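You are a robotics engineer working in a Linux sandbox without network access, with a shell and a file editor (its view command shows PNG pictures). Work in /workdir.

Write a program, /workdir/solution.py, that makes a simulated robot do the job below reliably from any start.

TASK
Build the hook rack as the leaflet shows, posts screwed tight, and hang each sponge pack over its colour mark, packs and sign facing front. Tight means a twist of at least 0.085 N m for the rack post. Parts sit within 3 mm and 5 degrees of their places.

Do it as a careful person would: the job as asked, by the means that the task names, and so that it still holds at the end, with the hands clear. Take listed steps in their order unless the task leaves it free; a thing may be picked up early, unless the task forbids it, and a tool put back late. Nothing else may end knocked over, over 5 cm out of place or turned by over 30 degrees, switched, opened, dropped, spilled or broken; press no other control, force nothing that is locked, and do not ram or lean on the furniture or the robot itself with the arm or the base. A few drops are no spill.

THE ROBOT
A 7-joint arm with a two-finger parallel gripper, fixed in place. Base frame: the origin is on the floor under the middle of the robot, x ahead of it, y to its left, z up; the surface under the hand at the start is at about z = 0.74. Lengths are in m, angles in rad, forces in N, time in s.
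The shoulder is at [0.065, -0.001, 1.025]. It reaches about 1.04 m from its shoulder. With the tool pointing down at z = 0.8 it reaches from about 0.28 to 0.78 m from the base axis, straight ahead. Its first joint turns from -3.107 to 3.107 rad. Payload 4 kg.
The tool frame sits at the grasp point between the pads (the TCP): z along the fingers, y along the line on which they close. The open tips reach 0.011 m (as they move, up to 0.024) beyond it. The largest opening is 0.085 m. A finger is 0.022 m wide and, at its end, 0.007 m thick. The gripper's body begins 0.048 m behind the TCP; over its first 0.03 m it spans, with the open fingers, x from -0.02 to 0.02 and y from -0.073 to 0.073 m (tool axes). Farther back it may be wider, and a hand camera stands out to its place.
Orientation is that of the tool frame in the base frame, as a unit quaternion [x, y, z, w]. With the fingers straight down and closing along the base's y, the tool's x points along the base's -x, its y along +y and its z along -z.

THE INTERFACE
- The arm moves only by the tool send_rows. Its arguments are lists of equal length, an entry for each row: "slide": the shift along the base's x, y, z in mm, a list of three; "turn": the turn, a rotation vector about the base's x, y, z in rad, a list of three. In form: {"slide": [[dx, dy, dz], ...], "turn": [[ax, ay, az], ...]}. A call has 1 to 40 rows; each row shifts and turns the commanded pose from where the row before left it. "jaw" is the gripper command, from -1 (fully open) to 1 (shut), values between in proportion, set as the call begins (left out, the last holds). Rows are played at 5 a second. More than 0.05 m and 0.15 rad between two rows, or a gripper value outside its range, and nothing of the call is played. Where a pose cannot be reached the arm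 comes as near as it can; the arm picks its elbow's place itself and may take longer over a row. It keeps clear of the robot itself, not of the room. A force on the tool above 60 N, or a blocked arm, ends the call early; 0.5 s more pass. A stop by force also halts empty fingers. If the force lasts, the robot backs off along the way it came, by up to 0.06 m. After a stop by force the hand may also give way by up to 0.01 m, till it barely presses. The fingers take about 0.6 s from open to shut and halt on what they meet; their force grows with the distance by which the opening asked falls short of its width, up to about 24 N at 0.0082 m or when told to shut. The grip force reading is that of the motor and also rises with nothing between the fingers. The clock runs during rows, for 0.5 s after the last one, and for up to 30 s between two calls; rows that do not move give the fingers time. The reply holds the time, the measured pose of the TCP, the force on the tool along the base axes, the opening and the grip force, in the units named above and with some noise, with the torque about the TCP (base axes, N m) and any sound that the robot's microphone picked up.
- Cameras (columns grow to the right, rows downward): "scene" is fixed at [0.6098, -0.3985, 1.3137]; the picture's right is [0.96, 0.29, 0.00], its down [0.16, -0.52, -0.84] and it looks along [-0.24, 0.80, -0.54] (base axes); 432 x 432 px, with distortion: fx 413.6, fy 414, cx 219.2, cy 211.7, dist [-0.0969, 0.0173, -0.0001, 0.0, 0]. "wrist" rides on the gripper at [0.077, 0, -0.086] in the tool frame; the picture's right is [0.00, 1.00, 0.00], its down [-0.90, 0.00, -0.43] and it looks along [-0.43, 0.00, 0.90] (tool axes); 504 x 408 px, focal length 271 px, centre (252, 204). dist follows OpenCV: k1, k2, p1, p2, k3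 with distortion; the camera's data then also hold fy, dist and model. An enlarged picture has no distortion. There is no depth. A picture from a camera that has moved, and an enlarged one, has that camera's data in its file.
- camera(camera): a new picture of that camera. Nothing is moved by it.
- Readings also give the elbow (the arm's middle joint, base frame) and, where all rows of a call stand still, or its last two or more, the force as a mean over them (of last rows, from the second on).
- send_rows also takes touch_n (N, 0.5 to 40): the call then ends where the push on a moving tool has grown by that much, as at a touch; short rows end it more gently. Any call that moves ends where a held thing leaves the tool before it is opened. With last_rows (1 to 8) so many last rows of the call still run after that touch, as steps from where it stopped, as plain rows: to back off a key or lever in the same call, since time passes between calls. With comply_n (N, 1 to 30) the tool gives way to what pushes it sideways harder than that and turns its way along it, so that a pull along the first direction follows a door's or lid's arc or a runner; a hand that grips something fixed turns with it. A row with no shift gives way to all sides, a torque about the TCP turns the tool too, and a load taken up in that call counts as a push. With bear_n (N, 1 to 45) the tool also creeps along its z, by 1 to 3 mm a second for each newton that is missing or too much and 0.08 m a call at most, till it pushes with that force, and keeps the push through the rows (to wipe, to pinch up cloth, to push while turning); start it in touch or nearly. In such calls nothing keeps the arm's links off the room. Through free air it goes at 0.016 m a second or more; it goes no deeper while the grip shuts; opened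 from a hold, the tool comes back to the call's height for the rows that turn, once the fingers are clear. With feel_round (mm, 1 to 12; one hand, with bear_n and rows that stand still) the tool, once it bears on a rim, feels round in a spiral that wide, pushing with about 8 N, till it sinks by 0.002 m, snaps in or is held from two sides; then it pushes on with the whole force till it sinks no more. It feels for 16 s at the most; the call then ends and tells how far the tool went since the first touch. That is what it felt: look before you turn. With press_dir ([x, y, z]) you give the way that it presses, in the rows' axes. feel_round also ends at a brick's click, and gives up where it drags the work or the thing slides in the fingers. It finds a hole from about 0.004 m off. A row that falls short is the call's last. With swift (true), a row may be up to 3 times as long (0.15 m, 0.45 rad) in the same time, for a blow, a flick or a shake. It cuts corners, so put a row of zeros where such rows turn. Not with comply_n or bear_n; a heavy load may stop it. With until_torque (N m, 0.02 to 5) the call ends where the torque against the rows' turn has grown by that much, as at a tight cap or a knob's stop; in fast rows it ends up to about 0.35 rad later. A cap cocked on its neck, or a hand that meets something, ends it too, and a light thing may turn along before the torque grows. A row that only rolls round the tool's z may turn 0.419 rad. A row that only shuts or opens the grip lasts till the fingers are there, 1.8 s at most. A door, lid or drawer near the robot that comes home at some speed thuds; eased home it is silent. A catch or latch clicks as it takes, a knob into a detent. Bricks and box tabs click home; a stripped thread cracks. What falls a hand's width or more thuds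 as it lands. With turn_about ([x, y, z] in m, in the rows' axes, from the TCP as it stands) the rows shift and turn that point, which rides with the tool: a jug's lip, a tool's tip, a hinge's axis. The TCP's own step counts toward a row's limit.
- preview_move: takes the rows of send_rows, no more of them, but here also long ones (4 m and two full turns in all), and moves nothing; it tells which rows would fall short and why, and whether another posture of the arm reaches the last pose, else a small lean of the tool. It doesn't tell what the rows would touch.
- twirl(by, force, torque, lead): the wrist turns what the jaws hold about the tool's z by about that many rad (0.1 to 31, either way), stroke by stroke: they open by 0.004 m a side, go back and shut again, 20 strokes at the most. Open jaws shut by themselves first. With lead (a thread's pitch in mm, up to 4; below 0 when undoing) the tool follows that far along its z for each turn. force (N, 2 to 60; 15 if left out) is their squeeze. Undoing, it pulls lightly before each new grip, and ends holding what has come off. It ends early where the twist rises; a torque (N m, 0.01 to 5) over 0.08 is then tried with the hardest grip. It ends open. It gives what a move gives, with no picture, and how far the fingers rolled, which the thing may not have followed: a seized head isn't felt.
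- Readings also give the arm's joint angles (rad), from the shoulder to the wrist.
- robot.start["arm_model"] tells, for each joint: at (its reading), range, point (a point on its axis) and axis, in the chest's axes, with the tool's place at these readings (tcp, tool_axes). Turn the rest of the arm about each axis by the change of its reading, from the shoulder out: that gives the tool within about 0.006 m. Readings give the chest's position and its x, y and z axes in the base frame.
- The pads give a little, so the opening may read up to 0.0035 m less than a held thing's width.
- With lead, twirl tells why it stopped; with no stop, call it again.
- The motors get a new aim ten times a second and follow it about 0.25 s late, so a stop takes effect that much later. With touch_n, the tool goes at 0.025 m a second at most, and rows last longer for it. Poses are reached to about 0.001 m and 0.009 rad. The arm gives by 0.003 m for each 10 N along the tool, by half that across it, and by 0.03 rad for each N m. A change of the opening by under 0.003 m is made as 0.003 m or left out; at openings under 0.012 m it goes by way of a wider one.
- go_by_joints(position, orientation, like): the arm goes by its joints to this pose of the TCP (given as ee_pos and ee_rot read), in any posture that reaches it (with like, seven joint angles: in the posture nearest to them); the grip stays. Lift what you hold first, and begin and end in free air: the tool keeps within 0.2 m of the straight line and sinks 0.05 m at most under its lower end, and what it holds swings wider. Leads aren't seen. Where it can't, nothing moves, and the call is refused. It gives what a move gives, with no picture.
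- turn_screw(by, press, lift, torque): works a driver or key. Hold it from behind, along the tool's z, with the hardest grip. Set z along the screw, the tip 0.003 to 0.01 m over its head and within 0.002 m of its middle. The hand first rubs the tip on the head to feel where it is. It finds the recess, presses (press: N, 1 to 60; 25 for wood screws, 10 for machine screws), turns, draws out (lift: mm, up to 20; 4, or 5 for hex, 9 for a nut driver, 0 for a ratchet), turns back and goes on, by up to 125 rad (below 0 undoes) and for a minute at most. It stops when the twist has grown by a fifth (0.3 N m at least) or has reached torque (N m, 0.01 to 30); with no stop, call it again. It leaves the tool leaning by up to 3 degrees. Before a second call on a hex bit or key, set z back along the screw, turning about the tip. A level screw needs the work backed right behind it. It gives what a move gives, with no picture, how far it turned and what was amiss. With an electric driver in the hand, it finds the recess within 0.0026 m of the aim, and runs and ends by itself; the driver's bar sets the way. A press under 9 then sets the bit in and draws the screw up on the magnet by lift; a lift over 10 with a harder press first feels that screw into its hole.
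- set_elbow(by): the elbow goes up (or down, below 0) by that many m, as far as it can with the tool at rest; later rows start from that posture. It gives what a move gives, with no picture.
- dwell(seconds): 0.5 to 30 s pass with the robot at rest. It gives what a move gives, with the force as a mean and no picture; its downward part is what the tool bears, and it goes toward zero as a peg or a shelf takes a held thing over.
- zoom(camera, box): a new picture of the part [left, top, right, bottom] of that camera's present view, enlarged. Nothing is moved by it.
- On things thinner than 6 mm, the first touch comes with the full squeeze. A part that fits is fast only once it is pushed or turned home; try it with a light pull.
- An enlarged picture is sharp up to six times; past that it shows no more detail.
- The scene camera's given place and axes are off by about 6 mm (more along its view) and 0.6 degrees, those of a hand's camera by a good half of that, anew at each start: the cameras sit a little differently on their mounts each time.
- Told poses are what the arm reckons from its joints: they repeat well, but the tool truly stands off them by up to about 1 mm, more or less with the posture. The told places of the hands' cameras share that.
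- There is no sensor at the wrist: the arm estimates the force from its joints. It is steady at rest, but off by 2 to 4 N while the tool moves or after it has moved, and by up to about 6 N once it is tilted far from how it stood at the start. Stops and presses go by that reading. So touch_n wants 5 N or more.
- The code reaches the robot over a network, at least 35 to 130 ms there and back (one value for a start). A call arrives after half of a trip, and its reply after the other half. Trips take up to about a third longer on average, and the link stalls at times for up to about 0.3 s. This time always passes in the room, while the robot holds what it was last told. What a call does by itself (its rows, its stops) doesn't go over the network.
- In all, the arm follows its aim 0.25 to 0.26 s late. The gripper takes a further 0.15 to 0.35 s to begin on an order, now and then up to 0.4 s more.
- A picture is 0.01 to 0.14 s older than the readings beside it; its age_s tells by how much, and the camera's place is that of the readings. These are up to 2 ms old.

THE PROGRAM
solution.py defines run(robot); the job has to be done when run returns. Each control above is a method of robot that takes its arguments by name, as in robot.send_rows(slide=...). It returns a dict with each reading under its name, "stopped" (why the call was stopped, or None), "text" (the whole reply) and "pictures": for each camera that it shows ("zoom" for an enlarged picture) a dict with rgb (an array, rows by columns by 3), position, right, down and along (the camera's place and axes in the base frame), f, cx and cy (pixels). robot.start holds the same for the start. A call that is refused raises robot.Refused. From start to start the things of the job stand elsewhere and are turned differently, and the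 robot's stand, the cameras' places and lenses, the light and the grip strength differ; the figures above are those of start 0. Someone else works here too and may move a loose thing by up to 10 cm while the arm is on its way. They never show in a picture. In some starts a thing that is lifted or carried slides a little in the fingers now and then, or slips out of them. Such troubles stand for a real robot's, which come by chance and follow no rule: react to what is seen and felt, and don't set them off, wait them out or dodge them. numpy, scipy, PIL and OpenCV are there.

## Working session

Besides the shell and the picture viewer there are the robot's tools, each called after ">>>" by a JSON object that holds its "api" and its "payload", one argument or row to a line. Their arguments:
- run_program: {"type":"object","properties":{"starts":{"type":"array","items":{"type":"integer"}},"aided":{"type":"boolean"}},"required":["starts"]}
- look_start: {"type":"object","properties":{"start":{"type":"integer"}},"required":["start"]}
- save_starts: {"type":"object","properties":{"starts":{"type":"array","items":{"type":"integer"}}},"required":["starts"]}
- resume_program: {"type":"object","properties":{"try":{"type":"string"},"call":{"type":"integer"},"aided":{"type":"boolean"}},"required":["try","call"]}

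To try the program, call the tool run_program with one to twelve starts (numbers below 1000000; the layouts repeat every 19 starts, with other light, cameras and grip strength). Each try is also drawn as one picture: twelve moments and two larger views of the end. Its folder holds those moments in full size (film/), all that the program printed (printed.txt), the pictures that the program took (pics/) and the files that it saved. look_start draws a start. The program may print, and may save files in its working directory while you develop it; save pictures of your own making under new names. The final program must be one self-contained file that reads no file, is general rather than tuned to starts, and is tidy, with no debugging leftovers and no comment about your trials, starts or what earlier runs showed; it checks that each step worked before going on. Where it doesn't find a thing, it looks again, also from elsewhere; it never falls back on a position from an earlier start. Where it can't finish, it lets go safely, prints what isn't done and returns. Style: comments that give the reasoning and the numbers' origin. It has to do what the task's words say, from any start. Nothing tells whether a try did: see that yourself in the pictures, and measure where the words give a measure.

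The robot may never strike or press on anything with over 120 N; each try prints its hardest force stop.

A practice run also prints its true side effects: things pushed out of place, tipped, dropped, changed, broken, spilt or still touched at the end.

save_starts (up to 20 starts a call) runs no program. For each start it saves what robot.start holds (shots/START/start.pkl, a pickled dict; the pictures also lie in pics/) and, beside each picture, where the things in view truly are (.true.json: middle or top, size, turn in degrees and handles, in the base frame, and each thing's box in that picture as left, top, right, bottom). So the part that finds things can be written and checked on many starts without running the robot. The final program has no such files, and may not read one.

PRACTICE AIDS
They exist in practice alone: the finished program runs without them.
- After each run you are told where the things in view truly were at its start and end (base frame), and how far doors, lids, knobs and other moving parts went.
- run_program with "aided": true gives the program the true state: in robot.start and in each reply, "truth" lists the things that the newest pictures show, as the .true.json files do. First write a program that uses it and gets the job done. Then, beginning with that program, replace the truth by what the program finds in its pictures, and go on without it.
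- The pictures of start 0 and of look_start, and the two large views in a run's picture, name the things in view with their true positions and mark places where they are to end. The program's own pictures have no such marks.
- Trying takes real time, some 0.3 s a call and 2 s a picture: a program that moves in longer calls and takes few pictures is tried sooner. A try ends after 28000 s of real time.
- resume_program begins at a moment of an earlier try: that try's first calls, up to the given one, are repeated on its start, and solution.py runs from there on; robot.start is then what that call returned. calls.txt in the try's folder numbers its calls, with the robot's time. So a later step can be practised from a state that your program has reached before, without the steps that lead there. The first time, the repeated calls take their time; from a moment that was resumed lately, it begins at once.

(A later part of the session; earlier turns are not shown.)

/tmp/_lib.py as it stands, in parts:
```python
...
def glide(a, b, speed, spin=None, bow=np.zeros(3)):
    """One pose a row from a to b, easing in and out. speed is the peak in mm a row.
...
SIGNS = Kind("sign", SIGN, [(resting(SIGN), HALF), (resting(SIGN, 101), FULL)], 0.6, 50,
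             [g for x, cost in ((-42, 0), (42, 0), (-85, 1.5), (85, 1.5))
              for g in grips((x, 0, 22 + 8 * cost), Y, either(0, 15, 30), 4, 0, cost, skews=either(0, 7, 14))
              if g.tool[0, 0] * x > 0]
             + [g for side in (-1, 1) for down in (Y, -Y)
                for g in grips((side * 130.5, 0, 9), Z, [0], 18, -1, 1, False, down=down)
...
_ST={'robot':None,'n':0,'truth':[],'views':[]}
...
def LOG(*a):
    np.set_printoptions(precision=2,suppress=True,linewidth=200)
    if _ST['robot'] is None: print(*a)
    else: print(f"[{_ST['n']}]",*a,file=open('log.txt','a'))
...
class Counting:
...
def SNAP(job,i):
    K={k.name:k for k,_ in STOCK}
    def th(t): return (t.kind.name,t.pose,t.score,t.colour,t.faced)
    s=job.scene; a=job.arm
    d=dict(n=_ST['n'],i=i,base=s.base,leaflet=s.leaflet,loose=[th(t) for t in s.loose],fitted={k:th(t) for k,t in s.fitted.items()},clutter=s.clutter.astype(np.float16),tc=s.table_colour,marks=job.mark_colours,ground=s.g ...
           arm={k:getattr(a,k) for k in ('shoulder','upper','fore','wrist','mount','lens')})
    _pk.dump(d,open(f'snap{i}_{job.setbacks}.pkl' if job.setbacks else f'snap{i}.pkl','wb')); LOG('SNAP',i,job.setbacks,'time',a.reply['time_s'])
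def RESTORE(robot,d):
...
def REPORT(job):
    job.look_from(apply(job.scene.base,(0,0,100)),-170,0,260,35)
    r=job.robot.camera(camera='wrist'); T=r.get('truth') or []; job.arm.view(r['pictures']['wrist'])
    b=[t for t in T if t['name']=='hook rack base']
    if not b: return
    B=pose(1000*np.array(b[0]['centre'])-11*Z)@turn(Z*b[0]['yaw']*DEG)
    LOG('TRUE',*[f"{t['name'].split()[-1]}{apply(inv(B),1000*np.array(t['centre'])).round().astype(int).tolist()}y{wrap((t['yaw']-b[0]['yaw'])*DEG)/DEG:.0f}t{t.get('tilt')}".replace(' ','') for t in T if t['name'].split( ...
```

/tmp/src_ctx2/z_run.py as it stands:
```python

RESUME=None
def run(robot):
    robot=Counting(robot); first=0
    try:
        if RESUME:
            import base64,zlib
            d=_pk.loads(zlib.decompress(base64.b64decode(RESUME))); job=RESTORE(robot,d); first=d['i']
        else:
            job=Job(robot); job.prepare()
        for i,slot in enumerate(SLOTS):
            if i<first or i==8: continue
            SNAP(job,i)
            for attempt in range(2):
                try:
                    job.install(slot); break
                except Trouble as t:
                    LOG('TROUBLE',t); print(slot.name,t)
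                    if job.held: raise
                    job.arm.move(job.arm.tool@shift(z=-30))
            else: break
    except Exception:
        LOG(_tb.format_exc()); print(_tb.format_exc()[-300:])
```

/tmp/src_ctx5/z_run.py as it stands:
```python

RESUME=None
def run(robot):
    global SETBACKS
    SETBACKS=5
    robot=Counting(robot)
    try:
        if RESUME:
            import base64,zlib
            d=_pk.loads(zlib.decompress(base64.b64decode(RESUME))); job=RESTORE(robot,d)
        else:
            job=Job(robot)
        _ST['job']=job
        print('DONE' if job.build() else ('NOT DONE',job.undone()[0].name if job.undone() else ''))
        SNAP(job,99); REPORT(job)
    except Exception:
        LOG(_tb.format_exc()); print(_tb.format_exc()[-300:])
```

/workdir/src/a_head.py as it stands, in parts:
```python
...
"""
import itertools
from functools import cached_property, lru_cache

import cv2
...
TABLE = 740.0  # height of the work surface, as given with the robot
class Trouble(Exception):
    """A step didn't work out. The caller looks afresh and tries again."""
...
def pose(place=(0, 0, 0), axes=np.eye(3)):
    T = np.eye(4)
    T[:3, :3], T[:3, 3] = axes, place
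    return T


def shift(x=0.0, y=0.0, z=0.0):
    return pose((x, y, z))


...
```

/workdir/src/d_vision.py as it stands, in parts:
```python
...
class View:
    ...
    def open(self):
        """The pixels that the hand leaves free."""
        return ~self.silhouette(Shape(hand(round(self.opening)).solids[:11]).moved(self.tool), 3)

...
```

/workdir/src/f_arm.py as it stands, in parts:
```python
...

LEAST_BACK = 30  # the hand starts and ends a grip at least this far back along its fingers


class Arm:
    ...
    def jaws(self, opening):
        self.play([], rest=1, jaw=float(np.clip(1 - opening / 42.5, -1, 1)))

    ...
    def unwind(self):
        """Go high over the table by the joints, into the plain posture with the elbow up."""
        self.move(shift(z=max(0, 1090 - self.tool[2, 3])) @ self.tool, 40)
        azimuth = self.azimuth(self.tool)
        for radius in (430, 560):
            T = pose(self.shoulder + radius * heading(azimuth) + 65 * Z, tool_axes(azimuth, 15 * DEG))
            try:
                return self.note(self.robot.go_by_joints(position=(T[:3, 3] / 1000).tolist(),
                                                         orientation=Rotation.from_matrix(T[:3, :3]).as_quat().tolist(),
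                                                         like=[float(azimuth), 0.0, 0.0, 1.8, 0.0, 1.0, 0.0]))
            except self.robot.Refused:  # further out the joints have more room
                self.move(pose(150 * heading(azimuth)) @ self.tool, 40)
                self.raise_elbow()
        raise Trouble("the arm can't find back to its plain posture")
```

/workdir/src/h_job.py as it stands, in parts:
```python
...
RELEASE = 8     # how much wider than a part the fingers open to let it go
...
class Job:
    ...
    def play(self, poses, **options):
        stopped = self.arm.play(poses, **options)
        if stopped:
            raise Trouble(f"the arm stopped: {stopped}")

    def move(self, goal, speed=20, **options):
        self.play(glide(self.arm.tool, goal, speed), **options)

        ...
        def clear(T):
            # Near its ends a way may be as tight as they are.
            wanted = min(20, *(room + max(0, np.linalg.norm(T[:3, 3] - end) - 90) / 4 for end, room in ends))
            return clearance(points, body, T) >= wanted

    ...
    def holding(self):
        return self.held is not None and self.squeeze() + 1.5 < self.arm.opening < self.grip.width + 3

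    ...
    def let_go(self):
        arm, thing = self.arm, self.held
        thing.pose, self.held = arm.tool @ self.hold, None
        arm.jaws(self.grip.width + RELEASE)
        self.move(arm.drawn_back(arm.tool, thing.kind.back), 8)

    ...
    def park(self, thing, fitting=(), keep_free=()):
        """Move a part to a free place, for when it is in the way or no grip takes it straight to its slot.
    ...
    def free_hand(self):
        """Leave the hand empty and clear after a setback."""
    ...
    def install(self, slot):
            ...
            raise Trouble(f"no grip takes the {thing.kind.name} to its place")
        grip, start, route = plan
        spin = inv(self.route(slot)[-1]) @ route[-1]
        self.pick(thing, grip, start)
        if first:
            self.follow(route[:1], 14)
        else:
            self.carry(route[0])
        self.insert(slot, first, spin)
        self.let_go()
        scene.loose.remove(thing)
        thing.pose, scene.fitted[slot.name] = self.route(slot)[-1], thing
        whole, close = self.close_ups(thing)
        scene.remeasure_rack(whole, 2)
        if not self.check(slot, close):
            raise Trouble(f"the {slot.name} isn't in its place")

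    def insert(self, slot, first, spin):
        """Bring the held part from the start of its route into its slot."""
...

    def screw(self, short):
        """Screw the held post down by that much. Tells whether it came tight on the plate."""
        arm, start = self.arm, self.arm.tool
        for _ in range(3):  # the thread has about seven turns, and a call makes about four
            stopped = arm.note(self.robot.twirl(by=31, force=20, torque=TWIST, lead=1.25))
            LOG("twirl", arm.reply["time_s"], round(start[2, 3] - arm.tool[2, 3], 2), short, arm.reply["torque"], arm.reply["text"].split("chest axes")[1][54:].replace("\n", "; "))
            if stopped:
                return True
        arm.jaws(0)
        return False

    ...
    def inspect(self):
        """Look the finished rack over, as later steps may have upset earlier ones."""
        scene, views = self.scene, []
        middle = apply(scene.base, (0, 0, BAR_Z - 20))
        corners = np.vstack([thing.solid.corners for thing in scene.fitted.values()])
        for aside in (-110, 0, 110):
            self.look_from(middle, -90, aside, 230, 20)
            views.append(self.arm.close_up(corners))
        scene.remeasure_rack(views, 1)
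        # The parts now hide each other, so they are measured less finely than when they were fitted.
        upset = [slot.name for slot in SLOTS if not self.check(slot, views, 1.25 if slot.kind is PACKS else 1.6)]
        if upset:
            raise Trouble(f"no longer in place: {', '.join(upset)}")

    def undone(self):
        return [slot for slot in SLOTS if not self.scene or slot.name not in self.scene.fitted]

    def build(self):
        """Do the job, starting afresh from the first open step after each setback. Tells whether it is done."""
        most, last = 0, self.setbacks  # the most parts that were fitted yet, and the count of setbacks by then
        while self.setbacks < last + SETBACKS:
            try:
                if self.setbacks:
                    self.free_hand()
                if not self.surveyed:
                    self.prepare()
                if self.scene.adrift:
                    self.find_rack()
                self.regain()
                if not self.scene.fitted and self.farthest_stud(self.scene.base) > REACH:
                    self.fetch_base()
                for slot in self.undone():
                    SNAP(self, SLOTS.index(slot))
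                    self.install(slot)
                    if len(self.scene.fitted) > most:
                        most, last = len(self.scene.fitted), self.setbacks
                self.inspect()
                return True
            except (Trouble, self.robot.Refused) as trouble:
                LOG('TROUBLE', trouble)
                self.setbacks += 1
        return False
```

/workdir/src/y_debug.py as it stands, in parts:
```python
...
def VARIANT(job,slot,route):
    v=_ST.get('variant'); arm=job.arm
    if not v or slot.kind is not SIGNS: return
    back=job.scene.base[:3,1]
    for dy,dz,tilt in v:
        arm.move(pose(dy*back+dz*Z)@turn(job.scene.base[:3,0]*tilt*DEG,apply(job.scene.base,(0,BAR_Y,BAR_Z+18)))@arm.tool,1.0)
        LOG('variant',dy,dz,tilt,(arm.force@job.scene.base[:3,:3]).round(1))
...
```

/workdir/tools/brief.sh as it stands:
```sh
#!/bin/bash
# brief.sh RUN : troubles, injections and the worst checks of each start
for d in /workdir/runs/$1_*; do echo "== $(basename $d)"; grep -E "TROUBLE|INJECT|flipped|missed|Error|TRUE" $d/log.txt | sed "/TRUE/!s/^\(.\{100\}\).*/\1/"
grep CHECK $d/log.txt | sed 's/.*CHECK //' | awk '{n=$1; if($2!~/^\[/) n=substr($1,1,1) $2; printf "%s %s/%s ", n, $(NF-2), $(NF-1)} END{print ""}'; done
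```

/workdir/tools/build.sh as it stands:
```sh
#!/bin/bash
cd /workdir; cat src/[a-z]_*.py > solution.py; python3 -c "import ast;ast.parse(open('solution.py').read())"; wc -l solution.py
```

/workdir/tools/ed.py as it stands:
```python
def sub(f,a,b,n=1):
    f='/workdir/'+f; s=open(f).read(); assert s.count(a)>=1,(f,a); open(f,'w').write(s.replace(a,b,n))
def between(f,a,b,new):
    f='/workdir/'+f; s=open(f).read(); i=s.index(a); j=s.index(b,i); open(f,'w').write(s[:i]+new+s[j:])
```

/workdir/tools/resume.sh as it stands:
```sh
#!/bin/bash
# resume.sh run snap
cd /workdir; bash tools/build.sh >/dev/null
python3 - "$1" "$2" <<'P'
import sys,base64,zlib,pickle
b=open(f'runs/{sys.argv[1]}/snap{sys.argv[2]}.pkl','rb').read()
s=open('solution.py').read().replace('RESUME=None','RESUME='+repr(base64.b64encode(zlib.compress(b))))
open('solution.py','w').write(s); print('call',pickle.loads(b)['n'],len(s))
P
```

```bash
cd /workdir && grep -E "TILTS|variant|pushed|TROUBLE" runs/023_start7/log.txt | cut -c1-150 | sed "s/[(',)]//g" | tail -70
```

```text
[361] pushed 2.17 [ 0.4 -0.5 -0.9]
[377] TILTS None [b 4 h 7 h 7 h 7 s 4]
[397] pushed 1.15 [-0.7 -2.6  6.2]
[398] variant -3 0 0 [1.1 1.3 4.8]
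[399] variant 0 -2 0 [1.2 0.8 7.3]
[410] TILTS [-3 0 0 0 -2 0] [b 2 h 5 h 5 h 5 s 2]
[430] pushed 0.97 [ 0.3 -3.5 10.2]
[431] variant 0 0 0 [ 2.5 -2.5 10.2]
[442] TILTS [0 0 0] [b 2 h 6 h 6 h 6 s 2]
[462] pushed 1.62 [-4.7 -2.8  8.4]
[463] variant -4 0 0 [-0.6  1.3  8. ]
[464] variant 0 -3 0 [-1.5  0.1 11.8]
[465] variant 0 3 0 [-1.6  0.8  8. ]
[476] TILTS [-4 0 0 0 -3 0 0 3 0] [b 2 h 5 h 5 h 5 s 2]
[496] pushed 2.86 [-1.7 -1.8 10.7]
[497] variant 0 0 0 [-0.2 -2.5 10.7]
[508] TILTS [0 0 0] [b 2 h 6 h 6 h 6 s 2]
[528] pushed 2.85 [-1.3 -3.3  8.5]
[529] variant 0 -3 0 [ 1.  -4.7 12.2]
[530] variant -4 0 0 [ 2.3  0.7 10.7]
[531] variant 0 3 0 [1.8 0.7 7.2]
[542] TILTS [0 -3 0 -4 0 0 0 3 0] [b 1 h 4 h 4 h 4 s 1]
[562] pushed 0.91 [-0.5 -2.4  7.8]
[563] variant 0 0 0 [ 1.3 -2.1  7.7]
[574] TILTS [0 0 0] [b 3 h 6 h 6 h 6 s 3]
[594] pushed 0.38 [-2.8 -2.8  6.9]
[595] variant -3 0 -3 [-1.6  1.2  7.2]
[596] variant 0 -3 0 [-1.7 -0.  10.9]
[597] variant 0 3 0 [-1.4  0.9  7.1]
[608] TILTS [-3 0 -3 0 -3 0 0 3 0] [b 1 h 5 h 5 h 5 s 1]
[628] pushed 1.08 [-2.5 -0.5  5. ]
[629] variant 0 0 0 [-1.4 -2.   5.1]
[640] TILTS [0 0 0] [b 3 h 6 h 6 h 6 s 3]
[660] pushed 0.12 [-1.3 -0.4  3.6]
[661] variant -3 0 2 [0.1 3.2 1.7]
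[662] variant 0 -3 0 [0.8 1.  5.5]
[663] variant 0 3 0 [0.2 3.4 1.5]
[674] TILTS [-3 0 2 0 -3 0 0 3 0] [b 2 h 6 h 6 h 6 s 2]
[694] pushed 1.97 [-4.4 -2.5  7.6]
[695] variant 0 0 0 [-1.7 -4.7  7.6]
[706] TILTS [0 0 0] [b 3 h 6 h 6 h 6 s 3]
[726] pushed 2.62 [-2.4 -1.2  9. ]
[727] variant -3 0 0 [-1.3  2.4  8. ]
[728] variant 0 -3 0 [-1.4  1.9 11.6]
[729] variant 0 5 0 [-0.4  3.   4.4]
[730] variant 0 -5 0 [-0.   1.6 11. ]
[731] variant 0 5 0 [0.3 2.9 4.6]
[732] variant 0 -5 0 [ 0.1  1.6 11. ]
[733] variant 0 3 0 [0.1 2.3 7.2]
[744] TILTS [-3 0 0 0 -3 0 0 5 0 0 -5 0 0 5 0 0 -5 0 0 3 0] [b 1 h 4 h 4 h 4 s 1]
```

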